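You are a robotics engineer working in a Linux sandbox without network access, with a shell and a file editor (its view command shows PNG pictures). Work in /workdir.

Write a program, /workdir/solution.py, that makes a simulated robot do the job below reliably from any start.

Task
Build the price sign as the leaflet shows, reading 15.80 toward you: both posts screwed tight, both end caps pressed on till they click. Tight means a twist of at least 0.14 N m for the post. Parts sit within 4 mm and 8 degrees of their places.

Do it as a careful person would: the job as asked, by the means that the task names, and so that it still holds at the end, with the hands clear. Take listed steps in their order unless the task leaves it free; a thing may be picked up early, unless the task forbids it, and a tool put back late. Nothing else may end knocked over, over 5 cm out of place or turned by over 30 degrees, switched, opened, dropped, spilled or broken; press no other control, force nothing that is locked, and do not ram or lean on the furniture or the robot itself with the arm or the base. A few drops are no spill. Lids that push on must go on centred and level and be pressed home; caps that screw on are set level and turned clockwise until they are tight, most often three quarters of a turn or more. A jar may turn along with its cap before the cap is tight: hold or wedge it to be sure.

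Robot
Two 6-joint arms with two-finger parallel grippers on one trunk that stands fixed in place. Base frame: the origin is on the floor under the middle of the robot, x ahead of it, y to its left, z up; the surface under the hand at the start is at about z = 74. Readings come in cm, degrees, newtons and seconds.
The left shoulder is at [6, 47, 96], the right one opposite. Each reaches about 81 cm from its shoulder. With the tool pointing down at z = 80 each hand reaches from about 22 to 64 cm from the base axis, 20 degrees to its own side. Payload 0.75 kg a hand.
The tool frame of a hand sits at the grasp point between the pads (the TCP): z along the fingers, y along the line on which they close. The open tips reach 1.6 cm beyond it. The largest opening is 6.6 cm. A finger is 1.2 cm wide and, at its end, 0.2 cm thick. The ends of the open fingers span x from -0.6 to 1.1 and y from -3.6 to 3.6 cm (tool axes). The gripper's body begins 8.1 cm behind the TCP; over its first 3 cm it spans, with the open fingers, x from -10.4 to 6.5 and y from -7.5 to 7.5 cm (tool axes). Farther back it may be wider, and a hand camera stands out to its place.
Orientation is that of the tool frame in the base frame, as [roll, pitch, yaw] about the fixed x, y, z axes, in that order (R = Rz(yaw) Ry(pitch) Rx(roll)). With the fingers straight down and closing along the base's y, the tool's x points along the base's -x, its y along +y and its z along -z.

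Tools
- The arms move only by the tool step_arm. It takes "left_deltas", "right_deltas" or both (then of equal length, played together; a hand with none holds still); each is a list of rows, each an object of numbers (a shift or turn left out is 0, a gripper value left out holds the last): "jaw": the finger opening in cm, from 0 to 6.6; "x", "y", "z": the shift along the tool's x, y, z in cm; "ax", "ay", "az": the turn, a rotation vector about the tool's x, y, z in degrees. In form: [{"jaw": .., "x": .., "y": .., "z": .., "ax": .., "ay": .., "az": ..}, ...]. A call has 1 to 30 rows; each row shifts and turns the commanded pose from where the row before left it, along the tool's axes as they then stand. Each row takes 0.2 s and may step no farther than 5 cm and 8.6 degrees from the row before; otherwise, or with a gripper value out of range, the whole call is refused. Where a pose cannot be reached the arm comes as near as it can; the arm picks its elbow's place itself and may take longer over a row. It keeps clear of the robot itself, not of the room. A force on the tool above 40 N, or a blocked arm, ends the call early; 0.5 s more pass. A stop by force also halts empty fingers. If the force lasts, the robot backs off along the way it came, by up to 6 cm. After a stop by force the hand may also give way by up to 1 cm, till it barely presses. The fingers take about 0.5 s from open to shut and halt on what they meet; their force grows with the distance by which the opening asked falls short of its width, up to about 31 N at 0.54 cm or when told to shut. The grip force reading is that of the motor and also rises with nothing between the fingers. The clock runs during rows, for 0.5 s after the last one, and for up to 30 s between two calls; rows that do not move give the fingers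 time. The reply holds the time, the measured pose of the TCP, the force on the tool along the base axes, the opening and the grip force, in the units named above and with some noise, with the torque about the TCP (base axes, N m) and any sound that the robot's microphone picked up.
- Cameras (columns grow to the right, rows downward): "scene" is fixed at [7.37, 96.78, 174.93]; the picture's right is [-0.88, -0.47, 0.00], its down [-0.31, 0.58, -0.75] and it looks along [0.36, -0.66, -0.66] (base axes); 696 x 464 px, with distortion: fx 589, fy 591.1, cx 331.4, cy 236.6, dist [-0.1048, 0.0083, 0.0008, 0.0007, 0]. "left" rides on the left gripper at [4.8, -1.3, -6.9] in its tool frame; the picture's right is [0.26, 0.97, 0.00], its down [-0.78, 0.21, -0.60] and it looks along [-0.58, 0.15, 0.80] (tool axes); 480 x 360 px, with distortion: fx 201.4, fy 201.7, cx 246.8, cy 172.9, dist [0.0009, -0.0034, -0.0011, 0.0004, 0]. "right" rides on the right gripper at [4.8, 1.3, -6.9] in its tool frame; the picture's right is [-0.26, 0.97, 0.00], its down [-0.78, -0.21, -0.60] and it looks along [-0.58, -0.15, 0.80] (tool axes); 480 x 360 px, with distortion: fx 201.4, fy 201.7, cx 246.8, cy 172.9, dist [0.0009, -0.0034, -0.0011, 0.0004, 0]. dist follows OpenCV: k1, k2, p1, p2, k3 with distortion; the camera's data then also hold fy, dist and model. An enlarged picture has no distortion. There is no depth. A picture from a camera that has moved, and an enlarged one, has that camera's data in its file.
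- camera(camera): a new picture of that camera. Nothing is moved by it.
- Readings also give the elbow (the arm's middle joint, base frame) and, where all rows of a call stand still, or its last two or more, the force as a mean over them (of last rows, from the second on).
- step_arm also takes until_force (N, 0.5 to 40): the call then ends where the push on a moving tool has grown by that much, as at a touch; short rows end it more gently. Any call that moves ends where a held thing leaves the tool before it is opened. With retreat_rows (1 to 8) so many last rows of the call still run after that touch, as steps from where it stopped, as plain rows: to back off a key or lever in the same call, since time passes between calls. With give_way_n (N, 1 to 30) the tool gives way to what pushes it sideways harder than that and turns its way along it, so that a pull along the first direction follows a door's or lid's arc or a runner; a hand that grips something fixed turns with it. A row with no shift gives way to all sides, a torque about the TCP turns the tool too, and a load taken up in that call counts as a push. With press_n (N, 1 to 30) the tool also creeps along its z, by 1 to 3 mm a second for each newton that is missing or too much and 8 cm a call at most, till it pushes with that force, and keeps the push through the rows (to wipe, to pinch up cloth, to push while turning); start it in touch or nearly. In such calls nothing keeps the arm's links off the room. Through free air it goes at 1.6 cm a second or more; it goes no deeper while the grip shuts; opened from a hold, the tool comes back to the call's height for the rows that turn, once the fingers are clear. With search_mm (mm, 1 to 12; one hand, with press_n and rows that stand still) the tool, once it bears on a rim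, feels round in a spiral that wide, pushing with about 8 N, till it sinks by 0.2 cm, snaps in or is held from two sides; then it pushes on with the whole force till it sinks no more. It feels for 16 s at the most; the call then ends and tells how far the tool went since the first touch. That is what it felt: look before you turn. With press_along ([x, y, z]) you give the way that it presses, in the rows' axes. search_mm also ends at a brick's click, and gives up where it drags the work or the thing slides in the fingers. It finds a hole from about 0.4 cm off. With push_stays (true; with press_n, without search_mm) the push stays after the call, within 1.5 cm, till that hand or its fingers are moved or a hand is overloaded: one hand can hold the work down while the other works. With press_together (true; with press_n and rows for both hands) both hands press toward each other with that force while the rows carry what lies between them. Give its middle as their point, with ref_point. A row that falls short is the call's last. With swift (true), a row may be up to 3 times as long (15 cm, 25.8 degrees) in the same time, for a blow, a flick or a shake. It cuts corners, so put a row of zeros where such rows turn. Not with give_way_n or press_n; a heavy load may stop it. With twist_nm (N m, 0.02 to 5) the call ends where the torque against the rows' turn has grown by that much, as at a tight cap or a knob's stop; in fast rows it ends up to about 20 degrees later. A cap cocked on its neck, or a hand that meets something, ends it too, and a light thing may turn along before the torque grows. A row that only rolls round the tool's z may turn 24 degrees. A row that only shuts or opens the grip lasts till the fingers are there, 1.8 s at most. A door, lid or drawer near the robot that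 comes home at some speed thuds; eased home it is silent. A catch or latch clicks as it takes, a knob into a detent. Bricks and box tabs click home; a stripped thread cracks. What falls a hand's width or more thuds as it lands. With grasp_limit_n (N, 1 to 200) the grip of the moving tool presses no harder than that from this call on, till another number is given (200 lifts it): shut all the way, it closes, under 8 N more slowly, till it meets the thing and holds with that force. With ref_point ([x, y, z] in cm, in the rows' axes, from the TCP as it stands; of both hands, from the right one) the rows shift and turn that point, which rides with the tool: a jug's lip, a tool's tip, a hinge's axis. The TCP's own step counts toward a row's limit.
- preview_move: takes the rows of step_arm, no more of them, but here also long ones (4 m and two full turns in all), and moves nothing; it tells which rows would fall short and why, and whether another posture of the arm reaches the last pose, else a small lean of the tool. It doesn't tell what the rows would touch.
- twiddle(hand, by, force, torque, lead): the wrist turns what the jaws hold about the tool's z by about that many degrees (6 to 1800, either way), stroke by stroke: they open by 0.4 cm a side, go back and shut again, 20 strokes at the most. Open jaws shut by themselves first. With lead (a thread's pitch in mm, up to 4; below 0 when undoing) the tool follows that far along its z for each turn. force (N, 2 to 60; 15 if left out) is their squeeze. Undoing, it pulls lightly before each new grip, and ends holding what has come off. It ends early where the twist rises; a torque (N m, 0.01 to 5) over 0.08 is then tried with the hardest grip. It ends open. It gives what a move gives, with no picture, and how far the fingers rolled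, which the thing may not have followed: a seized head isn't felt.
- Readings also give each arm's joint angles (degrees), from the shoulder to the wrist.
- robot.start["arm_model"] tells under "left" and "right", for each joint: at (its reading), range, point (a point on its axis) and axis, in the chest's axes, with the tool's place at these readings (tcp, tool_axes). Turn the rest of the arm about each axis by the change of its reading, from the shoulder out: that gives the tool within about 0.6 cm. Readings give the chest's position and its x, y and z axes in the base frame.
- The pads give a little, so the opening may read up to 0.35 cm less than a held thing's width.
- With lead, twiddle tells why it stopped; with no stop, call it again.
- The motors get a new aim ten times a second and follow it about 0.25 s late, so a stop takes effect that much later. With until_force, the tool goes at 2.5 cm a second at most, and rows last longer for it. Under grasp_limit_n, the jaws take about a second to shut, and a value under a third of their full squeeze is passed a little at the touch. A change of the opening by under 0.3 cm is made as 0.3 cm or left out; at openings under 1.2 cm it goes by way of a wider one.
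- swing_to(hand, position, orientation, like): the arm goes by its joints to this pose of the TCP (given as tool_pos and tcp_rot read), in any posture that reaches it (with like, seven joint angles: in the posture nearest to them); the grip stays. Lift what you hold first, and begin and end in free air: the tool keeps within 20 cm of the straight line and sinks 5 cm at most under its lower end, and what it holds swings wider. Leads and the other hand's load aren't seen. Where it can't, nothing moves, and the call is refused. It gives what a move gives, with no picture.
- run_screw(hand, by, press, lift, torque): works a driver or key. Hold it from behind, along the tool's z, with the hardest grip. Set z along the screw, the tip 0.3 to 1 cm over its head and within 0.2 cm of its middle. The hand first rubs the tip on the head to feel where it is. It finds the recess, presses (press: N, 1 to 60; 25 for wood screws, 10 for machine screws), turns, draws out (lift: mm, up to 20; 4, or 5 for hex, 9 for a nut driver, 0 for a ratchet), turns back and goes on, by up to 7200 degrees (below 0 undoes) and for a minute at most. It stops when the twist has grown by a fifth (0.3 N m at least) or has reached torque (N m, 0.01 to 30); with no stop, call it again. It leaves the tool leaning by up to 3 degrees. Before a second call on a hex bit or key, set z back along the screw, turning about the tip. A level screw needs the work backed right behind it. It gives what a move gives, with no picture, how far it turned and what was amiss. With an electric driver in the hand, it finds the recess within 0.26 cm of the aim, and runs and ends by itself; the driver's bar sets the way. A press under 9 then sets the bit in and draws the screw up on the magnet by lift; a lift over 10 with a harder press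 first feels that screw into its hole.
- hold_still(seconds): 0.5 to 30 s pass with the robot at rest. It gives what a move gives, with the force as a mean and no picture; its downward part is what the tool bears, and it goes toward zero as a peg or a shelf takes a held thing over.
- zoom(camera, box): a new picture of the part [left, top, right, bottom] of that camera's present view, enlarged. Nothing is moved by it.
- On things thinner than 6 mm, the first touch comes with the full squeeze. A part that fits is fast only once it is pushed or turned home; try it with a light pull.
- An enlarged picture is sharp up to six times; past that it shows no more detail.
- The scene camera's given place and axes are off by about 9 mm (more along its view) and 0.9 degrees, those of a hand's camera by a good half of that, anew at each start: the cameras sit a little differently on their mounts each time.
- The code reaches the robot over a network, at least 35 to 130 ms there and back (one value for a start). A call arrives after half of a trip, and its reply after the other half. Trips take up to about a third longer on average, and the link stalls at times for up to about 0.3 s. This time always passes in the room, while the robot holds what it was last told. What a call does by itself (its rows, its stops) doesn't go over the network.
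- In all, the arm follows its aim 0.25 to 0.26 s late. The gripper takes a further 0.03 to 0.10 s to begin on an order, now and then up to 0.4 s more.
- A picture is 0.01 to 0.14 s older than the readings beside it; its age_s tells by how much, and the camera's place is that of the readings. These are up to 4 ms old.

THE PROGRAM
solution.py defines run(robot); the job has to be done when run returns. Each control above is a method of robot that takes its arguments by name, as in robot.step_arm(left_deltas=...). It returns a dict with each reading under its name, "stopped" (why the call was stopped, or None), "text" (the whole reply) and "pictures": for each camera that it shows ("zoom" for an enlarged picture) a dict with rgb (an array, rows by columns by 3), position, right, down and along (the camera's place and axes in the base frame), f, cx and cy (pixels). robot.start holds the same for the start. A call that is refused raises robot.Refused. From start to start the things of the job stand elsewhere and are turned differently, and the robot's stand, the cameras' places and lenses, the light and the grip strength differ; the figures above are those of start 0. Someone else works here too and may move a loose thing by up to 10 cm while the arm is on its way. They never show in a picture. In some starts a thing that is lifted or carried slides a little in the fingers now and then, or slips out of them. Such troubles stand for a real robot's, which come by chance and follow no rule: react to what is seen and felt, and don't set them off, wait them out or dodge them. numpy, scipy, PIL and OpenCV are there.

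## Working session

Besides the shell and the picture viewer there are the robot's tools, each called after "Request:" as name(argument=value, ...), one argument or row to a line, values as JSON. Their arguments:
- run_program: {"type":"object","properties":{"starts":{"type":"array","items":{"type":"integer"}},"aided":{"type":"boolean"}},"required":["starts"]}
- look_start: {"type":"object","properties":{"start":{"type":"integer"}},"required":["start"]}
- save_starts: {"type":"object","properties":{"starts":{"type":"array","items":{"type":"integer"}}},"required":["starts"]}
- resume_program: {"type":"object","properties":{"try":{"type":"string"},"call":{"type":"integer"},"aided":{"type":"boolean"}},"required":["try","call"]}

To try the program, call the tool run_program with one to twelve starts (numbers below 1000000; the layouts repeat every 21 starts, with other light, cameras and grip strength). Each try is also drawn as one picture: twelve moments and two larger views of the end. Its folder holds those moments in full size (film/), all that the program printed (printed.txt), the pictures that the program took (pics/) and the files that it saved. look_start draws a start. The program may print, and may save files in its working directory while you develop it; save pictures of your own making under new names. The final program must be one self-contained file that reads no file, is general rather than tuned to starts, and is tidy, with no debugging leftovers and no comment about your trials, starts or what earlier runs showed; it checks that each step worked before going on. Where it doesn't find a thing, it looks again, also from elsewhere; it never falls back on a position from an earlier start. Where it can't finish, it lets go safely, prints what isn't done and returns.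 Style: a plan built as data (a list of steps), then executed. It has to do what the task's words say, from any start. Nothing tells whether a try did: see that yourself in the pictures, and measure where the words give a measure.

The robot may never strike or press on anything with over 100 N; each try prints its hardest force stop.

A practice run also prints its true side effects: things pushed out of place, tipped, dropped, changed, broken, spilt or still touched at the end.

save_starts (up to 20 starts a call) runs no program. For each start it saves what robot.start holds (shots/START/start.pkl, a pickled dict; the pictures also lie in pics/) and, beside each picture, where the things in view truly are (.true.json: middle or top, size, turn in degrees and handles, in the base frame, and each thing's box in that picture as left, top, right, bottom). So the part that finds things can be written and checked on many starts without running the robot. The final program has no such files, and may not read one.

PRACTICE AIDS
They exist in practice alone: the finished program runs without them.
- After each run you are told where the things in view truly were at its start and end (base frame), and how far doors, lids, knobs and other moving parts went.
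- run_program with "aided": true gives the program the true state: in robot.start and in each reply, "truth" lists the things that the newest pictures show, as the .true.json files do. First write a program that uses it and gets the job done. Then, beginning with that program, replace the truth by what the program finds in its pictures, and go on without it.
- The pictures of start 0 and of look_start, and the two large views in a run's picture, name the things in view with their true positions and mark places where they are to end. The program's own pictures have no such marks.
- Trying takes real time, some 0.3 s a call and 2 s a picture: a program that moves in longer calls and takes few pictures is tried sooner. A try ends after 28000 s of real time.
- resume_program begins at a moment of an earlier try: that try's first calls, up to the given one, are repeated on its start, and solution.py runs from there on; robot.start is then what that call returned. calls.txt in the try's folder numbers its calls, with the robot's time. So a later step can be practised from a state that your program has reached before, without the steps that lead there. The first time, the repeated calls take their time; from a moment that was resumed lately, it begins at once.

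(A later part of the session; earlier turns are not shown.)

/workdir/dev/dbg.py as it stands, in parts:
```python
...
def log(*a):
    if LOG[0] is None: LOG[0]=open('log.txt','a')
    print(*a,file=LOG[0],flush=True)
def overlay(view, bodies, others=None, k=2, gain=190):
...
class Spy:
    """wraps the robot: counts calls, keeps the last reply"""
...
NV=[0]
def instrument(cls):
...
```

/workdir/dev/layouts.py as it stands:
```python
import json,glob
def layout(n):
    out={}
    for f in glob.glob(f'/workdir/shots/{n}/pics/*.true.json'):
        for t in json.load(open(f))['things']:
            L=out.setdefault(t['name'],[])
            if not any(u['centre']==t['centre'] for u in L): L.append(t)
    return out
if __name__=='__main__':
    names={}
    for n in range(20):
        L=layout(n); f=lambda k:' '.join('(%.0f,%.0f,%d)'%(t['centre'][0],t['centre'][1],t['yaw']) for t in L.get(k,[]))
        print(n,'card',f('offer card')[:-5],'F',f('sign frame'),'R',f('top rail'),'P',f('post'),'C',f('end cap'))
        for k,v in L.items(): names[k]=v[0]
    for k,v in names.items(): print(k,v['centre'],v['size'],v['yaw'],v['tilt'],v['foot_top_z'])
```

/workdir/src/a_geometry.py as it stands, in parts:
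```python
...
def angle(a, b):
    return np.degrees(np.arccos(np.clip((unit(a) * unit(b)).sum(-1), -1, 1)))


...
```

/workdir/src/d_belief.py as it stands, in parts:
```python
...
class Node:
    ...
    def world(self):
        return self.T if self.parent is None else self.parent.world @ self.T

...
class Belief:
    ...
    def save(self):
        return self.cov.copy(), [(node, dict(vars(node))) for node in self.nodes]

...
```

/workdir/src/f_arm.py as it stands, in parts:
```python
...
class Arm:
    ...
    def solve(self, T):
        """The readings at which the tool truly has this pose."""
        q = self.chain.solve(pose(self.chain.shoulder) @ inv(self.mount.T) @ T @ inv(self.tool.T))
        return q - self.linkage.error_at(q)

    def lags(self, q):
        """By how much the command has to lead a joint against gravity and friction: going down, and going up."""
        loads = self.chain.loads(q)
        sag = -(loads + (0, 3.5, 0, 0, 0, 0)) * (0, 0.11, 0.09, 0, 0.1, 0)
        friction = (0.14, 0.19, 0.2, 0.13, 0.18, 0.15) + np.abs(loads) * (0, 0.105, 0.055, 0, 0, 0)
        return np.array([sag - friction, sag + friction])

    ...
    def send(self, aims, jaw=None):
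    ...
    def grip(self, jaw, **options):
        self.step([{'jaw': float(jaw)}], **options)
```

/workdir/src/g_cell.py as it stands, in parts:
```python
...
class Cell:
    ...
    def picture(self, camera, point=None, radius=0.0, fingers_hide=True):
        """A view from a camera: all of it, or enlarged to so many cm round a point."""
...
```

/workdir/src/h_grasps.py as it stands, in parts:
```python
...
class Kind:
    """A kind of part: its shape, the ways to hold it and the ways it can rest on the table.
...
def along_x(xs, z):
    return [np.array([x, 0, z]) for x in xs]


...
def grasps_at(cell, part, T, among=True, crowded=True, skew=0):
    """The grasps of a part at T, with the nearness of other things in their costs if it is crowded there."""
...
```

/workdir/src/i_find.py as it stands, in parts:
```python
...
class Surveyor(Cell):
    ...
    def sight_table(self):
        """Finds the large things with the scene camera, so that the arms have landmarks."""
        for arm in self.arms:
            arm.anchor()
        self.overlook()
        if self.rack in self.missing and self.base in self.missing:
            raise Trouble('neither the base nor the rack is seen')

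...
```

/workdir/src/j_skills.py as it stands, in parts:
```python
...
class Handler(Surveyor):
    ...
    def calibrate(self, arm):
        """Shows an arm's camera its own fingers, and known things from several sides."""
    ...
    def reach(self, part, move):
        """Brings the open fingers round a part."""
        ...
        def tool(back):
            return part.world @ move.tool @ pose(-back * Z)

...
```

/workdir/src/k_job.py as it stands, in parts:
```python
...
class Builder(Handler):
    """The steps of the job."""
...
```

Request:
run_program(
  starts=[211,212,216,218,222,224],
  aided=true,
)

```text
start 211: the program ran to its end; ended at 85 s after 74 calls; force stops 4, the hardest at 40 N; side effects: ps card is still touched; picture: runs/043_start211/film.png
truly, at the start (base frame, cm): sign frame middle [48.8, -20.1, 79.5], turned -68.0 degrees; figure one tile middle [56.5, 31.9, 77.6], turned -90.0 degrees; figure five tile middle [63.5, 42.7, 77.6], turned -90.0 degrees; point tile middle [56.5, 37.3, 77.6], turned -90.0 degrees; figure eight tile middle [56.5, 48.1, 77.6], turned -90.0 degrees; figure zero tile middle [63.5, 48.1, 77.6], turned -90.0 degrees; top rail middle [60.2, -21.3, 75.4], turned -85.0 degrees; offer card middle [69.0, -20.0, 78.1], turned -90.0 degrees; post middle [46.2, 44.2, 75.2], turned -129.0 degrees; post middle [50.4, 2.4, 75.2], turned -15.0 degrees; end cap middle [48.1, 21.6, 75.1], turned -46.0 degrees; end cap middle [53.8, 16.2, 75.1], turned 63.0 degrees; figure nine tile middle [63.5, 31.9, 77.6], turned -90.0 degrees; figure three tile middle [56.5, 42.7, 77.6], turned -90.0 degrees; figure six tile middle [63.5, 37.3, 77.6], turned -90.0 degrees; sign base middle [65.0, 10.0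, 75.2], turned -90.0 degrees
truly, at the end (base frame, cm): sign frame middle [48.8, -20.1, 79.5], turned -68.0 degrees; figure one tile middle [56.5, 31.9, 77.6], turned -90.0 degrees; figure five tile middle [63.5, 42.7, 77.6], turned -90.0 degrees; point tile middle [56.5, 37.3, 77.6], turned -90.0 degrees; figure eight tile middle [56.5, 48.1, 77.6], turned -90.0 degrees; figure zero tile middle [63.5, 48.1, 77.6], turned -90.0 degrees; top rail middle [60.2, -21.3, 75.4], turned -85.0 degrees; offer card middle [68.7, -20.0, 78.4], turned -90.0 degrees; post middle [46.2, 44.2, 75.2], turned -129.0 degrees; post middle [50.4, 2.4, 75.2], turned -15.0 degrees; end cap middle [48.1, 21.6, 75.1], turned -46.0 degrees; end cap middle [53.8, 16.2, 75.1], turned 63.0 degrees; sign base middle [65.0, 10.0, 75.2], turned -90.0 degrees

start 212: the program ran to its end; ended at 90 s after 69 calls; force stops 0; side effects: none; picture: runs/043_start212/film.png
truly, at the start (base frame, cm): sign frame middle [46.2, -29.7, 79.5], turned -92.0 degrees; figure one tile middle [56.5, 31.9, 77.6], turned -90.0 degrees; figure five tile middle [63.5, 42.7, 77.6], turned -90.0 degrees; point tile middle [56.5, 37.3, 77.6], turned -90.0 degrees; figure eight tile middle [56.5, 48.1, 77.6], turned -90.0 degrees; figure zero tile middle [63.5, 48.1, 77.6], turned -90.0 degrees; top rail middle [41.2, -7.8, 75.4], turned -16.0 degrees; offer card middle [69.0, -20.0, 78.1], turned -90.0 degrees; post middle [48.6, 22.7, 75.2], turned -95.0 degrees; post middle [51.9, 10.2, 75.2], turned -91.0 degrees; end cap middle [55.2, 19.8, 75.1], turned 157.0 degrees; end cap middle [46.1, 9.2, 75.1], turned -51.0 degrees; figure nine tile middle [63.5, 31.9, 77.6], turned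 -90.0 degrees; sign base middle [65.0, 10.0, 75.2], turned -90.0 degrees; figure three tile middle [56.5, 42.7, 77.6], turned -90.0 degrees; figure six tile middle [63.5, 37.3, 77.6], turned -90.0 degrees
truly, at the end (base frame, cm): sign frame middle [46.2, -29.7, 79.5], turned -92.0 degrees; figure one tile middle [56.5, 31.9, 77.6], turned -90.0 degrees; figure five tile middle [63.5, 42.7, 77.6], turned -90.0 degrees; point tile middle [56.5, 37.3, 77.6], turned -90.0 degrees; figure eight tile middle [56.5, 48.1, 77.6], turned -90.0 degrees; figure zero tile middle [63.5, 48.1, 77.6], turned -90.0 degrees; top rail middle [41.2, -7.8, 75.4], turned -16.0 degrees; offer card middle [69.3, -19.8, 76.2], turned -92.0 degrees; post middle [48.6, 22.7, 75.2], turned -95.0 degrees; post middle [51.9, 10.2, 75.2], turned -91.0 degrees; end cap middle [55.2, 19.8, 75.1], turned 157.0 degrees; end cap middle [46.1, 9.2, 75.1], turned -51.0 degrees; sign base middle [65.0, 10.0, 75.2], turned -90.0 degrees

start 216: the program ran to its end; ended at 97 s after 74 calls; force stops 0; side effects: ps card is still touched; picture: runs/043_start216/film.png
truly, at the start (base frame, cm): sign frame middle [36.2, -11.3, 79.5], turned -63.0 degrees; figure one tile middle [56.5, 31.9, 77.6], turned -90.0 degrees; figure five tile middle [63.5, 42.7, 77.6], turned -90.0 degrees; point tile middle [56.5, 37.3, 77.6], turned -90.0 degrees; figure eight tile middle [56.5, 48.1, 77.6], turned -90.0 degrees; figure zero tile middle [63.5, 48.1, 77.6], turned -90.0 degrees; top rail middle [54.5, -20.3, 75.4], turned -73.0 degrees; offer card middle [69.0, -20.0, 78.1], turned -90.0 degrees; post middle [41.7, 24.6, 75.2], turned -158.0 degrees; post middle [53.9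, 6.7, 75.2], turned 122.0 degrees; end cap middle [49.6, 21.3, 75.1], turned -98.0 degrees; end cap middle [42.2, 9.3, 75.1], turned -180.0 degrees; sign base middle [65.0, 10.0, 75.2], turned -90.0 degrees; figure nine tile middle [63.5, 31.9, 77.6], turned -90.0 degrees; figure three tile middle [56.5, 42.7, 77.6], turned -90.0 degrees; figure six tile middle [63.5, 37.3, 77.6], turned -90.0 degrees
truly, at the end (base frame, cm): sign frame middle [36.2, -11.3, 79.5], turned -63.0 degrees; figure one tile middle [56.5, 31.9, 77.6], turned -90.0 degrees; figure five tile middle [63.5, 42.7, 77.6], turned -90.0 degrees; point tile middle [56.5, 37.3, 77.6], turned -90.0 degrees; figure eight tile middle [56.5, 48.1, 77.6], turned -90.0 degrees; figure zero tile middle [63.5, 48.1, 77.6], turned -90.0 degrees; top rail middle [54.5, -20.3, 75.4], turned -73.0 degrees; offer card middle [69.1, -19.9, 80.3], turned -93.0 degrees; post middle [41.7, 24.6, 75.2], turned -158.0 degrees; post middle [53.9, 6.7, 75.2], turned 122.0 degrees; end cap middle [49.6, 21.3, 75.1], turned -98.0 degrees; end cap middle [42.2, 9.3, 75.1], turned -180.0 degrees; sign base middle [65.0, 10.0, 75.2], turned -90.0 degrees

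start 218: the program ran to its end; ended at 103 s after 78 calls; force stops 1, the hardest at 40 N; side effects: none; picture: runs/043_start218/film.png
truly, at the start (base frame, cm): sign frame middle [54.6, -23.4, 79.5], turned -84.0 degrees; figure one tile middle [56.5, 31.9, 77.6], turned -90.0 degrees; figure five tile middle [63.5, 42.7, 77.6], turned -90.0 degrees; point tile middle [56.5, 37.3, 77.6], turned -90.0 degrees; figure eight tile middle [56.5, 48.1, 77.6], turned -90.0 degrees; figure zero tile middle [63.5, 48.1, 77.6], turned -90.0 degrees; top rail middle [62.6, -25.1, 75.4], turned -92.0 degrees; offer card middle [69.0, -20.0, 78.1], turned -90.0 degrees; post middle [47.2, 38.6, 75.2], turned -149.0 degrees; post middle [44.4, -11.3, 75.2], turned 47.0 degrees; end cap middle [50.2, 14.1, 75.1], turned 15.0 degrees; end cap middle [56.6, 4.3, 75.1], turned -163.0 degrees
truly, at the end (base frame, cm): sign frame middle [54.6, -23.4, 79.5], turned -84.0 degrees; figure one tile middle [56.5, 31.9, 77.6], turned -90.0 degrees; figure five tile middle [63.5, 42.7, 77.6], turned -90.0 degrees; point tile middle [56.5, 37.3, 77.6], turned -90.0 degrees; figure eight tile middle [56.5, 48.1, 77.6], turned -90.0 degrees; figure zero tile middle [63.5, 48.1, 77.6], turned -90.0 degrees; top rail middle [62.6, -25.1, 75.4], turned -92.0 degrees; offer card middle [67.9, -19.6, 76.2], turned -92.0 degrees; post middle [47.2, 38.6, 75.2], turned -149.0 degrees; post middle [44.4, -11.3, 75.2], turned 47.0 degrees; end cap middle [50.2, 14.1, 75.1], turned 15.0 degrees; end cap middle [56.6, 4.3, 75.1], turned -163.0 degrees; sign base middle [65.0, 10.0, 75.2], turned -90.0 degrees

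start 222: the program ran to its end; ended at 99 s after 81 calls; force stops 3, the hardest at 40 N; side effects: ps card is still touched; picture: runs/043_start222/film.png
truly, at the start (base frame, cm): sign frame middle [52.3, -22.7, 79.5], turned -90.0 degrees; figure one tile middle [56.5, 31.9, 77.6], turned -90.0 degrees; figure five tile middle [63.5, 42.7, 77.6], turned -90.0 degrees; point tile middle [56.5, 37.3, 77.6], turned -90.0 degrees; figure eight tile middle [56.5, 48.1, 77.6], turned -90.0 degrees; figure zero tile middle [63.5, 48.1, 77.6], turned -90.0 degrees; top rail middle [60.9, -20.8, 75.4], turned -76.0 degrees; offer card middle [69.0, -20.0, 78.1], turned -90.0 degrees; post middle [55.5, 11.1, 75.2], turned -113.0 degrees; post middle [41.0, -1.1, 75.2], turned -127.0 degrees; end cap middle [38.9, 34.3, 75.1], turned -50.0 degrees; end cap middle [47.3, -21.9, 75.1], turned -80.0 degrees; sign base middle [65.0, 10.0, 75.2], turned -90.0 degrees; figure nine tile middle [63.5, 31.9, 77.6], turned -90.0 degrees
truly, at the end (base frame, cm): sign frame middle [52.3, -22.7, 79.5], turned -90.0 degrees; figure one tile middle [56.5, 31.9, 77.6], turned -90.0 degrees; figure five tile middle [63.5, 42.7, 77.6], turned -90.0 degrees; point tile middle [56.5, 37.3, 77.6], turned -90.0 degrees; figure eight tile middle [56.5, 48.1, 77.6], turned -90.0 degrees; figure zero tile middle [63.5, 48.1, 77.6], turned -90.0 degrees; top rail middle [60.9, -20.8, 75.4], turned -76.0 degrees; offer card middle [68.7, -20.1, 78.3], turned -90.0 degrees; post middle [55.5, 11.1, 75.2], turned -113.0 degrees; post middle [41.0, -1.1, 75.2], turned -127.0 degrees; end cap middle [38.9, 34.3, 75.1], turned -50.0 degrees; end cap middle [47.3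, -21.9, 75.1], turned -80.0 degrees; sign base middle [65.0, 10.0, 75.2], turned -90.0 degrees

start 224: the program ran to its end; ended at 106 s after 73 calls; force stops 0; side effects: ps card is still touched; picture: runs/043_start224/film.png
truly, at the start (base frame, cm): sign frame middle [50.2, -22.9, 79.5], turned 94.0 degrees; figure one tile middle [56.5, 31.9, 77.6], turned -90.0 degrees; figure five tile middle [63.5, 42.7, 77.6], turned -90.0 degrees; point tile middle [56.5, 37.3, 77.6], turned -90.0 degrees; figure eight tile middle [56.5, 48.1, 77.6], turned -90.0 degrees; figure zero tile middle [63.5, 48.1, 77.6], turned -90.0 degrees; top rail middle [61.1, -22.7, 75.4], turned -88.0 degrees; offer card middle [69.0, -20.0, 78.1], turned -90.0 degrees; post middle [38.4, 42.7, 75.2], turned 50.0 degrees; post middle [48.5, 3.0, 75.2], turned 63.0 degrees; end cap middle [47.8, 17.0, 75.1], turned 159.0 degrees; end cap middle [55.8, 18.0, 75.1], turned 27.0 degrees; figure nine tile middle [63.5, 31.9, 77.6], turned -90.0 degrees; figure three tile middle [56.5, 42.7, 77.6], turned -90.0 degrees; figure six tile middle [63.5, 37.3, 77.6], turned -90.0 degrees; sign base middle [65.0, 10.0, 75.2], turned -90.0 degrees
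truly, at the end (base frame, cm): sign frame middle [50.2, -22.9, 79.5], turned 94.0 degrees; figure one tile middle [56.5, 31.9, 77.6], turned -90.0 degrees; figure five tile middle [63.5, 42.7, 77.6], turned -90.0 degrees; point tile middle [56.5, 37.3, 77.6], turned -90.0 degrees; figure eight tile middle [56.5, 48.1, 77.6], turned -90.0 degrees; figure zero tile middle [63.5, 48.1, 77.6], turned -90.0 degrees; top rail middle [61.1, -22.7, 75.4], turned -88.0 degrees; offer card middle [70.2, -19.0, 82.8], turned -106.0 degrees; post middle [38.4, 42.7, 75.2], turned 50.0 degrees; post middle [48.5, 3.0, 75.2], turned 63.0 degrees; end cap middle [47.8, 17.0, 75.1], turned 159.0 degrees; end cap middle [55.8, 18.0, 75.1], turned 27.0 degrees; sign base middle [65.0, 10.0, 75.2], turned -90.0 degrees; figure three tile middle [56.5, 42.7, 77.6], turned -90.0 degrees
```

```bash
cd /workdir; for s in 211 212 216 218 222 224; do echo == $s; grep -E "^(reached|gripped|lift|STOP|firm)" runs/043_start$s/log.txt | cut -c1-130; done
```

```text
== 211
reached [-0.04  0.07 -0.07] jaw 2.42 [-24.4  -3.7   3.9] [66.1 39.4] [([69.0, -20.0, 78.1], -90.0, 0)]
gripped [-0.18  0.14  0.04] jaw 0.78 [-10.8  -3.5   5.1] [66.  39.4] [([68.9, -20.0, 78.2], -90.0, 3)]
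lift 0.5 [-0.17  0.01  0.  ] jaw 0.71 [32.4  4.9 -9.2] [65.9 39.4] 
STOP [-0.19  0.01 -0.01] jaw 0.68 [20.2  4.  -2.5] [65.6 40. ] [([68.8, -20.0, 78.2], -90.0, 4)]
lift 1.5 [-0.25 -0.04  0.14] jaw 0.65 [ 24.9   7.8 -14.9] [65.5 39.4] [([68.8, -20.0, 78.2], -90.0, 5)]
STOP [-0.25 -0.05  0.17] jaw 0.59 [ 8.2  1.8 -2.4] [65.7 39.1] [([68.8, -20.0, 78.2], -90.0, 5)]
lift 2.5 [-0.31 -0.07  0.26] jaw 0.62 [ 26.2   9.8 -20.4] [65.6 39. ] [([68.8, -20.0, 78.3], -90.0, 5)]
STOP [-0.27 -0.03  0.31] jaw 0.59 [-2.4  1.2 -1.9] [65.6 38.9] [([68.7, -20.0, 78.3], -90.0, 5)]
lift 3.5 [-0.36 -0.05  0.42] jaw 0.59 [  7.5   7.6 -25.2] [65.5 38.8] 
STOP [-0.29  0.01  0.42] jaw 0.59 [10.2  1.3 -1.2] [65.5 38.6] [([68.7, -20.0, 78.4], -90.0, 5)]
firm [-0.3   0.02  0.42] jaw 0.56 [-1.2 -0.7 -1.5] [65.4 38.9] [([68.7, -20.0, 78.4], -90.0, 5)]
== 212
reached [-0.01 -0.04 -0.05] jaw 2.61 [15.1  4.3 -5. ] [60.9 44.1] [([69.0, -20.0, 78.1], -90.0, 0)]
gripped [ 0.01 -0.01  0.02] jaw 1.25 [ 7.6  1.1 -0.3] [60.8 44.3] [([68.9, -20.0, 78.2], -90.0, 1)]
lift 0.5 [-0.03  0.01  0.01] jaw 1.21 [23.1  6.9 -2.1] [60.8 44.1] 
lift 1.0 [-0.22  0.04  0.6 ] jaw 1.17 [13.8  4.7 -9.9] [60.2 44.1] 
lift 1.5 [-0.2   0.03  1.18] jaw 1.13 [-2.6  0.6 -9.8] [59.7 44. ] [([68.8, -19.9, 79.2], -90.0, 3)]
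lift 2.0 [ 0.11 -0.08  2.23] jaw 0.66 [29.4  8.4 -6.7] [59.2 43.1] 
STOP [ 0.31 -0.03  3.32] jaw 0.00 [-5.5 -0.6 -1.4] [58.1 43.5] [([69.3, -19.8, 76.2], -92.0, 90)]
lift 3.0 [ 0.12 -0.18  3.04] jaw 0.00 [-29.   -9.8   1. ] [58.5 42.8] 
lift 3.5 [-0.1   0.01  3.02] jaw 0.00 [14.9  5.3 -5.8] [58.4 43.1] 
lift 4.0 [-0.15  0.03  3.69] jaw 0.00 [10.   2.6 -7.2] [57.8 42.8] [([69.3, -19.8, 76.2], -92.0, 90)]
firm [-0.14  0.04  3.74] jaw 0.00 [11.1  3.  -6.8] [57.8 42.9] [([69.3, -19.8, 76.2], -92.0, 90)]
== 216
reached [0.08 0.05 0.27] jaw 2.69 [14.9  3.3 -5.9] [60.6 46.6] [([69.0, -20.0, 78.2], -90.0, 0)]
gripped [0.12 0.   0.27] jaw 1.61 [10.4  2.7  0.7] [60.4 47.1] [([68.9, -20.0, 78.2], -90.0, 2)]
lift 0.5 [-0.22 -0.04 -0.01] jaw 1.56 [32.8  7.2 -2.5] [60.2 47.2] 
lift 1.0 [-0.12 -0.06  0.45] jaw 1.56 [16.7  3.7 -9.4] [60.  46.8] 
lift 1.5 [-0.02 -0.02  1.83] jaw 1.38 [  7.    2.2 -10. ] [58.7 46.9] [([69.0, -19.7, 79.8], -91.0, 4)]
lift 2.0 [-0.07 -0.02  1.85] jaw 1.36 [ 0.4  0.2 -8.7] [58.7 46.9] 
lift 2.5 [-0.22 -0.14  2.14] jaw 1.22 [ -2.   -0.8 -10.1] [58.3 46.7] [([69.0, -19.7, 80.0], -92.0, 6)]
lift 3.0 [-0.15 -0.22  2.22] jaw 1.20 [ -3.1  -2.8 -12.5] [58.2 46.7] 
lift 3.5 [-0.23 -0.25  2.32] jaw 1.13 [  1.2  -1.7 -15.6] [58.2 46.6] 
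lift 4.0 [-0.13 -0.43  2.54] jaw 1.08 [  0.9  -0.8 -15.6] [58.1 46.1] [([69.1, -19.9, 80.3], -93.0, 9)]
firm [-0.13 -0.42  2.58] jaw 0.99 [  9.9   0.2 -16.7] [58.1 46. ] [([69.1, -19.9, 80.3], -93.0, 9)]
== 218
reached [-0.02 -0.18 -0.22] jaw 2.61 [11.3  2.9 -6.9] [64.  38.1] [([69.0, -20.0, 78.1], -90.0, 0)]
gripped [-0.02 -0.17 -0.06] jaw 0.97 [21.6  5.9 -1.7] [63.8 38.3] [([69.0, -20.0, 78.2], -90.0, 0)]
lift 0.5 [-0.14  0.01  0.04] jaw 0.94 [10.7  3.6 -3.4] [63.7 38.3] 
lift 1.0 [-0.22  0.01  0.49] jaw 0.90 [ 1.   1.4 -9.7] [63.7 37.1] 
lift 1.5 [-0.12  0.1   1.63] jaw 0.94 [34.8 10.2 -6.7] [62.3 38.1] [([69.0, -20.0, 79.7], -90.0, 2)]
STOP [ 0.14 -0.05  2.56] jaw 0.00 [12.5  2.3  0.1] [61.3 38.5] [([67.9, -19.6, 76.2], -92.0, 106)]
lift 2.5 [ 0.01 -0.14  2.49] jaw 0.00 [-29.6  -8.    1.7] [61.4 38.2] [([67.9, -19.6, 76.2], -92.0, 106)]
lift 3.0 [ 0.02 -0.11  2.92] jaw 0.00 [-29.   -8.2   1.4] [61.5 37.1] 
lift 3.5 [-0.04  0.06  3.38] jaw 0.00 [ 6.5  2.4 -6.8] [61.6 36.1] 
lift 4.0 [-0.16 -0.01  3.56] jaw 0.00 [ 9.8  2.4 -6.9] [61.2 36.4] [([67.9, -19.6, 76.2], -92.0, 106)]
firm [-0.12  0.02  3.61] jaw 0.00 [ 9.8  1.  -6.5] [61.4 35.9] [([67.9, -19.6, 76.2], -92.0, 106)]
== 222
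reached [0.01 0.09 0.08] jaw 2.60 [-5.5 -0.2 -7.4] [62.3 44. ] [([69.0, -20.0, 78.1], -90.0, 0)]
gripped [-0.11  0.09  0.14] jaw 1.01 [10.   1.9 -0.3] [62.2 44. ] [([68.9, -20.0, 78.2], -90.0, 3)]
lift 0.5 [-0.22  0.01  0.01] jaw 0.94 [20.2  4.2 -2.3] [61.9 44.3] 
lift 1.0 [-0.26  0.01  0.04] jaw 0.94 [30.3  7.3 -7.7] [61.9 44.1] 
lift 1.5 [-0.26  0.01  0.06] jaw 0.91 [ 24.2   7.9 -14.7] [62.  43.9] [([68.8, -20.0, 78.2], -90.0, 5)]
lift 2.0 [-0.31 -0.01  0.09] jaw 0.91 [ 19.2   8.4 -18.1] [61.9 43.9] 
lift 2.5 [-0.35 -0.03  0.12] jaw 0.88 [ 29.3  13.3 -22.6] [61.9 43.8] [([68.7, -20.0, 78.2], -90.0, 5)]
STOP [-0.31 -0.13  0.29] jaw 0.78 [-11.   -1.6  -1.3] [61.9 43.2] [([68.7, -20.0, 78.3], -90.0, 5)]
STOP [-0.32 -0.14  0.3 ] jaw 0.75 [-8.5 -1.8 -2.4] [61.9 43.3] [([68.7, -20.0, 78.3], -90.0, 5)]
STOP [-0.33 -0.15  0.32] jaw 0.75 [-9.1 -2.4 -1.4] [61.8 43.1] [([68.7, -20.1, 78.3], -90.0, 5)]
firm [-0.33 -0.15  0.33] jaw 0.75 [-7.6 -0.4 -2.3] [61.8 43.2] [([68.7, -20.1, 78.3], -90.0, 5)]
== 224
reached [ 0.1   0.05 -0.12] jaw 2.90 [30.  11.4 -5.3] [59.  47.5] [([69.0, -20.0, 78.1], -90.0, 0)]
gripped [ 0.06  0.06 -0.07] jaw 1.68 [29.1 10.   0.3] [58.8 47.6] [([69.0, -20.0, 78.2], -91.0, 1)]
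lift 0.5 [-0.26 -0.01  0.04] jaw 1.55 [13.1  4.2 -1.9] [58.7 47.4] 
lift 1.0 [-0.2   0.05  0.51] jaw 1.53 [-3.2 -0.5 -9.3] [58.3 47.5] 
lift 1.5 [-0.12  0.08  1.55] jaw 1.51 [ 4.1  1.8 -9.4] [57.4 47.4] [([68.9, -19.7, 79.4], -91.0, 2)]
lift 2.0 [-0.09  0.05  1.79] jaw 1.47 [-1.2  0.9 -9.2] [57.3 47. ] 
lift 2.5 [-0.04 -0.32  2.41] jaw 1.22 [-9.2 -2.4 -9.9] [56.7 46.8] [([69.1, -19.8, 80.0], -93.0, 5)]
lift 3.0 [-0.01 -0.38  2.5 ] jaw 1.18 [ -1.   -2.7 -10.9] [56.7 46.8] 
lift 3.5 [-0.02 -0.37  2.53] jaw 1.15 [ 33.9   9.2 -13.1] [56.6 46.8] 
lift 4.0 [-0.57 -0.12  2.6 ] jaw 0.97 [  1.2  -2.8 -15.6] [56.6 46.3] [([68.9, -19.7, 80.0], -94.0, 8)]
firm [-0.29  0.64  5.16] jaw 0.42 [ 4.5  1.3 -6.2] [54.6 46. ] [([70.2, -19.0, 82.8], -106.0, 23)]
```

```bash
cd /workdir; cat > dev/x_card.py <<'E'
from drive import *
V={232:(0.6,8),233:(0.6,8),237:(1.6,8),239:(1.6,200),243:(0.6,200),245:(0.6,200)}
def run(robot):
  depth,squeeze=V[int(os.getcwd().split('start')[-1])]
  robot=Spy(robot); instrument(Cell); c=Builder(robot); a=c.right
  try:
    c.sight_table(); c.calibrate(a); a.margin=0
    c.missing=[]
    card=c.card; kind=card.kind=Kind(CARD, [(Y, 0.5, along_x((0,), 6.5), depth, 0)], 3.75 * Z, 1, (Z,))
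    for skew in range(10,30,2):
        g=min((grasps_at(c,card,card.world,skew=s) for s in (skew,-skew)),key=lambda g:g.costs.min())
        k=g.costs[1].argmin()
        if np.isfinite(g.costs[1,k]) and a.solve(card.world@g.tools[k])[2]>35: break
    move=Move(0,a,g.tools[k],g.openings[k],k,np.eye(4))
    log('cost',skew,g.costs[1].min(),'lean',angle((card.world@move.tool)[:3,2],-Z),a.solve(card.world@move.tool))
    c.reach(card,move)
    def rec(tag,pic=False):
        s=''
        if pic:
            v=c.picture(c.scene,card.middle+2*Z,13); NV[0]+=1; Image.fromarray(overlay(v,[],k=1)).save(f'v/c{NV[0]:03d}.jpg')
            t=[u for u in robot.truth if u['name']=='offer card']; s=[(u['centre'],u['yaw'],u['tilt']) for u in t]
        log('R',tag,a.tool.at-T0[:3,3],'jaw %.2f'%a.jaw,a.force,s)
    T0=card.world@move.tool
    a.grip(0,grasp_limit_n=squeeze); rec('gripped',True); T0=a.tool.world
    def lift(h,step):
        for i in range(20):
            if a.tool.at[2]-T0[2,3]>h: break
            aim=a.aim.copy(); aim[1]=min(aim[1]-step,a.q[1]+0.6*a.lags(a.q)[0][1])
            try: a.send([aim])
            except Trouble as e: rec('STOP',True)
            if a.tool.at[2]-T0[2,3]>0.1: rec('lift')
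    lift(0.7,0.25); rec('half',True)
    a.grip(0,grasp_limit_n=200); rec('firm',True)
    lift(3,0.6); rec('end',True)
  except Exception: log(traceback.format_exc())
E
```

```text
(no output)
```

Request:
run_program(
  starts=[232,233,237,239,243,245],
  aided=true,
)

```text
start 232: the program ran to its end; ended at 114 s after 92 calls; force stops 2, the hardest at 40 N; side effects: ps card is still touched; picture: runs/044_start232/film.png
truly, at the start (base frame, cm): sign frame middle [48.8, -20.1, 79.5], turned -68.0 degrees; figure one tile middle [56.5, 31.9, 77.6], turned -90.0 degrees; figure five tile middle [63.5, 42.7, 77.6], turned -90.0 degrees; point tile middle [56.5, 37.3, 77.6], turned -90.0 degrees; figure eight tile middle [56.5, 48.1, 77.6], turned -90.0 degrees; figure zero tile middle [63.5, 48.1, 77.6], turned -90.0 degrees; top rail middle [60.2, -21.3, 75.4], turned -85.0 degrees; offer card middle [69.0, -20.0, 78.1], turned -90.0 degrees; post middle [46.2, 44.2, 75.2], turned -129.0 degrees; post middle [50.4, 2.4, 75.2], turned -15.0 degrees; end cap middle [48.1, 21.6, 75.1], turned -46.0 degrees; end cap middle [53.8, 16.2, 75.1], turned 63.0 degrees; sign base middle [65.0, 10.0, 75.2], turned -90.0 degrees; figure nine tile middle [63.5, 31.9, 77.6], turned -90.0 degrees; figure three tile middle [56.5, 42.7, 77.6], turned -90.0 degrees
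truly, at the end (base frame, cm): sign frame middle [48.8, -20.1, 79.5], turned -68.0 degrees; figure one tile middle [56.5, 31.9, 77.6], turned -90.0 degrees; figure five tile middle [63.5, 42.7, 77.6], turned -90.0 degrees; point tile middle [56.5, 37.3, 77.6], turned -90.0 degrees; figure eight tile middle [56.5, 48.1, 77.6], turned -90.0 degrees; figure zero tile middle [63.5, 48.1, 77.6], turned -90.0 degrees; top rail middle [60.2, -21.3, 75.4], turned -85.0 degrees; offer card middle [69.3, -18.9, 81.5], turned -90.0 degrees; post middle [46.2, 44.2, 75.2], turned -129.0 degrees; post middle [50.4, 2.4, 75.2], turned -15.0 degrees; end cap middle [48.1, 21.6, 75.1], turned -46.0 degrees; end cap middle [53.8, 16.2, 75.1], turned 63.0 degrees; sign base middle [65.0, 10.0, 75.2], turned -90.0 degrees

start 233: the program ran to its end; ended at 106 s after 94 calls; force stops 3, the hardest at 40 N; side effects: ps card is still touched; picture: runs/044_start233/film.png
truly, at the start (base frame, cm): sign frame middle [46.2, -29.7, 79.5], turned -92.0 degrees; figure one tile middle [56.5, 31.9, 77.6], turned -90.0 degrees; figure five tile middle [63.5, 42.7, 77.6], turned -90.0 degrees; point tile middle [56.5, 37.3, 77.6], turned -90.0 degrees; figure eight tile middle [56.5, 48.1, 77.6], turned -90.0 degrees; figure zero tile middle [63.5, 48.1, 77.6], turned -90.0 degrees; top rail middle [41.2, -7.8, 75.4], turned -16.0 degrees; offer card middle [69.0, -20.0, 78.1], turned -90.0 degrees; post middle [48.6, 22.7, 75.2], turned -95.0 degrees; post middle [51.9, 10.2, 75.2], turned -91.0 degrees; end cap middle [55.2, 19.8, 75.1], turned 157.0 degrees; end cap middle [46.1, 9.2, 75.1], turned -51.0 degrees; figure three tile middle [56.5, 42.7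, 77.6], turned -90.0 degrees; figure nine tile middle [63.5, 31.9, 77.6], turned -90.0 degrees; figure six tile middle [63.5, 37.3, 77.6], turned -90.0 degrees; sign base middle [65.0, 10.0, 75.2], turned -90.0 degrees
truly, at the end (base frame, cm): sign frame middle [46.2, -29.7, 79.5], turned -92.0 degrees; figure one tile middle [56.5, 31.9, 77.6], turned -90.0 degrees; figure five tile middle [63.5, 42.7, 77.6], turned -90.0 degrees; point tile middle [56.5, 37.3, 77.6], turned -90.0 degrees; figure eight tile middle [56.5, 48.1, 77.6], turned -90.0 degrees; figure zero tile middle [63.5, 48.1, 77.6], turned -90.0 degrees; top rail middle [41.2, -7.8, 75.4], turned -16.0 degrees; offer card middle [68.3, -18.8, 79.6], turned -90.0 degrees; post middle [48.6, 22.7, 75.2], turned -95.0 degrees; post middle [51.9, 10.2, 75.2], turned -91.0 degrees; end cap middle [55.2, 19.8, 75.1], turned 157.0 degrees; end cap middle [46.1, 9.2, 75.1], turned -51.0 degrees; sign base middle [65.0, 10.0, 75.2], turned -90.0 degrees

start 237: the program ran to its end; ended at 112 s after 91 calls; force stops 2, the hardest at 40 N; side effects: ps card is still touched; picture: runs/044_start237/film.png
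truly, at the start (base frame, cm): sign frame middle [36.2, -11.3, 79.5], turned -63.0 degrees; figure one tile middle [56.5, 31.9, 77.6], turned -90.0 degrees; figure five tile middle [63.5, 42.7, 77.6], turned -90.0 degrees; point tile middle [56.5, 37.3, 77.6], turned -90.0 degrees; figure eight tile middle [56.5, 48.1, 77.6], turned -90.0 degrees; figure zero tile middle [63.5, 48.1, 77.6], turned -90.0 degrees; top rail middle [54.5, -20.3, 75.4], turned -73.0 degrees; offer card middle [69.0, -20.0, 78.1], turned -90.0 degrees; post middle [41.7, 24.6, 75.2], turned -158.0 degrees; post middle [53.9, 6.7, 75.2], turned 122.0 degrees; end cap middle [49.6, 21.3, 75.1], turned -98.0 degrees; end cap middle [42.2, 9.3, 75.1], turned -180.0 degrees
truly, at the end (base frame, cm): sign frame middle [36.2, -11.3, 79.5], turned -63.0 degrees; figure one tile middle [56.5, 31.9, 77.6], turned -90.0 degrees; figure five tile middle [63.5, 42.7, 77.6], turned -90.0 degrees; point tile middle [56.5, 37.3, 77.6], turned -90.0 degrees; figure eight tile middle [56.5, 48.1, 77.6], turned -90.0 degrees; figure zero tile middle [63.5, 48.1, 77.6], turned -90.0 degrees; top rail middle [54.5, -20.3, 75.4], turned -73.0 degrees; offer card middle [70.2, -19.1, 81.6], turned -92.0 degrees; post middle [41.7, 24.6, 75.2], turned -158.0 degrees; post middle [53.9, 6.7, 75.2], turned 122.0 degrees; end cap middle [49.6, 21.3, 75.1], turned -98.0 degrees; end cap middle [42.2, 9.3, 75.1], turned -180.0 degrees; sign base middle [65.0, 10.0, 75.2], turned -90.0 degrees

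start 239: the program ran to its end; ended at 138 s after 116 calls; force stops 4, the hardest at 40 N; side effects: ps card is still touched; picture: runs/044_start239/film.png
truly, at the start (base frame, cm): sign frame middle [54.6, -23.4, 79.5], turned -84.0 degrees; figure one tile middle [56.5, 31.9, 77.6], turned -90.0 degrees; figure five tile middle [63.5, 42.7, 77.6], turned -90.0 degrees; point tile middle [56.5, 37.3, 77.6], turned -90.0 degrees; figure eight tile middle [56.5, 48.1, 77.6], turned -90.0 degrees; figure zero tile middle [63.5, 48.1, 77.6], turned -90.0 degrees; top rail middle [62.6, -25.1, 75.4], turned -92.0 degrees; offer card middle [69.0, -20.0, 78.1], turned -90.0 degrees; post middle [47.2, 38.6, 75.2], turned -149.0 degrees; post middle [44.4, -11.3, 75.2], turned 47.0 degrees; end cap middle [50.2, 14.1, 75.1], turned 15.0 degrees; end cap middle [56.6, 4.3, 75.1], turned -163.0 degrees; figure nine tile middle [63.5, 31.9, 77.6], turned -90.0 degrees; sign base middle [65.0, 10.0, 75.2], turned -90.0 degrees; figure three tile middle [56.5, 42.7, 77.6], turned -90.0 degrees; figure six tile middle [63.5, 37.3, 77.6], turned -90.0 degrees
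truly, at the end (base frame, cm): sign frame middle [54.6, -23.4, 79.5], turned -84.0 degrees; figure one tile middle [56.5, 31.9, 77.6], turned -90.0 degrees; figure five tile middle [63.5, 42.7, 77.6], turned -90.0 degrees; point tile middle [56.5, 37.3, 77.6], turned -90.0 degrees; figure eight tile middle [56.5, 48.1, 77.6], turned -90.0 degrees; figure zero tile middle [63.5, 48.1, 77.6], turned -90.0 degrees; top rail middle [62.6, -25.1, 75.4], turned -92.0 degrees; offer card middle [68.8, -19.8, 78.2], turned -90.0 degrees; post middle [47.2, 38.6, 75.2], turned -149.0 degrees; post middle [44.4, -11.3, 75.2], turned 47.0 degrees; end cap middle [50.2, 14.1, 75.1], turned 15.0 degrees; end cap middle [56.6, 4.3, 75.1], turned -163.0 degrees; sign base middle [65.0, 10.0, 75.2], turned -90.0 degrees

start 243: the program ran to its end; ended at 114 s after 89 calls; force stops 1, the hardest at 40 N; side effects: ps card is still touched; picture: runs/044_start243/film.png
truly, at the start (base frame, cm): sign frame middle [52.3, -22.7, 79.5], turned -90.0 degrees; figure one tile middle [56.5, 31.9, 77.6], turned -90.0 degrees; figure five tile middle [63.5, 42.7, 77.6], turned -90.0 degrees; point tile middle [56.5, 37.3, 77.6], turned -90.0 degrees; figure eight tile middle [56.5, 48.1, 77.6], turned -90.0 degrees; figure zero tile middle [63.5, 48.1, 77.6], turned -90.0 degrees; top rail middle [60.9, -20.8, 75.4], turned -76.0 degrees; offer card middle [69.0, -20.0, 78.1], turned -90.0 degrees; post middle [55.5, 11.1, 75.2], turned -113.0 degrees; post middle [41.0, -1.1, 75.2], turned -127.0 degrees; end cap middle [38.9, 34.3, 75.1], turned -50.0 degrees; end cap middle [47.3, -21.9, 75.1], turned -80.0 degrees; sign base middle [65.0, 10.0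, 75.2], turned -90.0 degrees; figure nine tile middle [63.5, 31.9, 77.6], turned -90.0 degrees; figure three tile middle [56.5, 42.7, 77.6], turned -90.0 degrees
truly, at the end (base frame, cm): sign frame middle [52.3, -22.7, 79.5], turned -90.0 degrees; figure one tile middle [56.5, 31.9, 77.6], turned -90.0 degrees; figure five tile middle [63.5, 42.7, 77.6], turned -90.0 degrees; point tile middle [56.5, 37.3, 77.6], turned -90.0 degrees; figure eight tile middle [56.5, 48.1, 77.6], turned -90.0 degrees; figure zero tile middle [63.5, 48.1, 77.6], turned -90.0 degrees; top rail middle [60.9, -20.8, 75.4], turned -76.0 degrees; offer card middle [70.2, -19.6, 82.3], turned -91.0 degrees; post middle [55.5, 11.1, 75.2], turned -113.0 degrees; post middle [41.0, -1.1, 75.2], turned -127.0 degrees; end cap middle [38.9, 34.3, 75.1], turned -50.0 degrees; end cap middle [47.3, -21.9, 75.1], turned -80.0 degrees; sign base middle [65.0, 10.0, 75.2], turned -90.0 degrees

start 245: the program ran to its end; ended at 131 s after 117 calls; force stops 6, the hardest at 40 N; side effects: ps card is still touched; picture: runs/044_start245/film.png
truly, at the start (base frame, cm): sign frame middle [50.2, -22.9, 79.5], turned 94.0 degrees; figure one tile middle [56.5, 31.9, 77.6], turned -90.0 degrees; figure five tile middle [63.5, 42.7, 77.6], turned -90.0 degrees; point tile middle [56.5, 37.3, 77.6], turned -90.0 degrees; figure eight tile middle [56.5, 48.1, 77.6], turned -90.0 degrees; figure zero tile middle [63.5, 48.1, 77.6], turned -90.0 degrees; top rail middle [61.1, -22.7, 75.4], turned -88.0 degrees; offer card middle [69.0, -20.0, 78.1], turned -90.0 degrees; post middle [38.4, 42.7, 75.2], turned 50.0 degrees; post middle [48.5, 3.0, 75.2], turned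 64.0 degrees; end cap middle [47.8, 17.0, 75.1], turned 159.0 degrees; end cap middle [55.8, 18.0, 75.1], turned 27.0 degrees; sign base middle [65.0, 10.0, 75.2], turned -90.0 degrees; figure nine tile middle [63.5, 31.9, 77.6], turned -90.0 degrees
truly, at the end (base frame, cm): sign frame middle [50.2, -22.9, 79.5], turned 94.0 degrees; figure one tile middle [56.5, 31.9, 77.6], turned -90.0 degrees; figure five tile middle [63.5, 42.7, 77.6], turned -90.0 degrees; point tile middle [56.5, 37.3, 77.6], turned -90.0 degrees; figure eight tile middle [56.5, 48.1, 77.6], turned -90.0 degrees; figure zero tile middle [63.5, 48.1, 77.6], turned -90.0 degrees; top rail middle [61.1, -22.7, 75.4], turned -88.0 degrees; offer card middle [68.7, -19.9, 78.5], turned -90.0 degrees; post middle [38.4, 42.7, 75.2], turned 50.0 degrees; post middle [48.5, 3.0, 75.2], turned 64.0 degrees; end cap middle [47.8, 17.0, 75.1], turned 159.0 degrees; end cap middle [55.8, 18.0, 75.1], turned 27.0 degrees; sign base middle [65.0, 10.0, 75.2], turned -90.0 degrees
```

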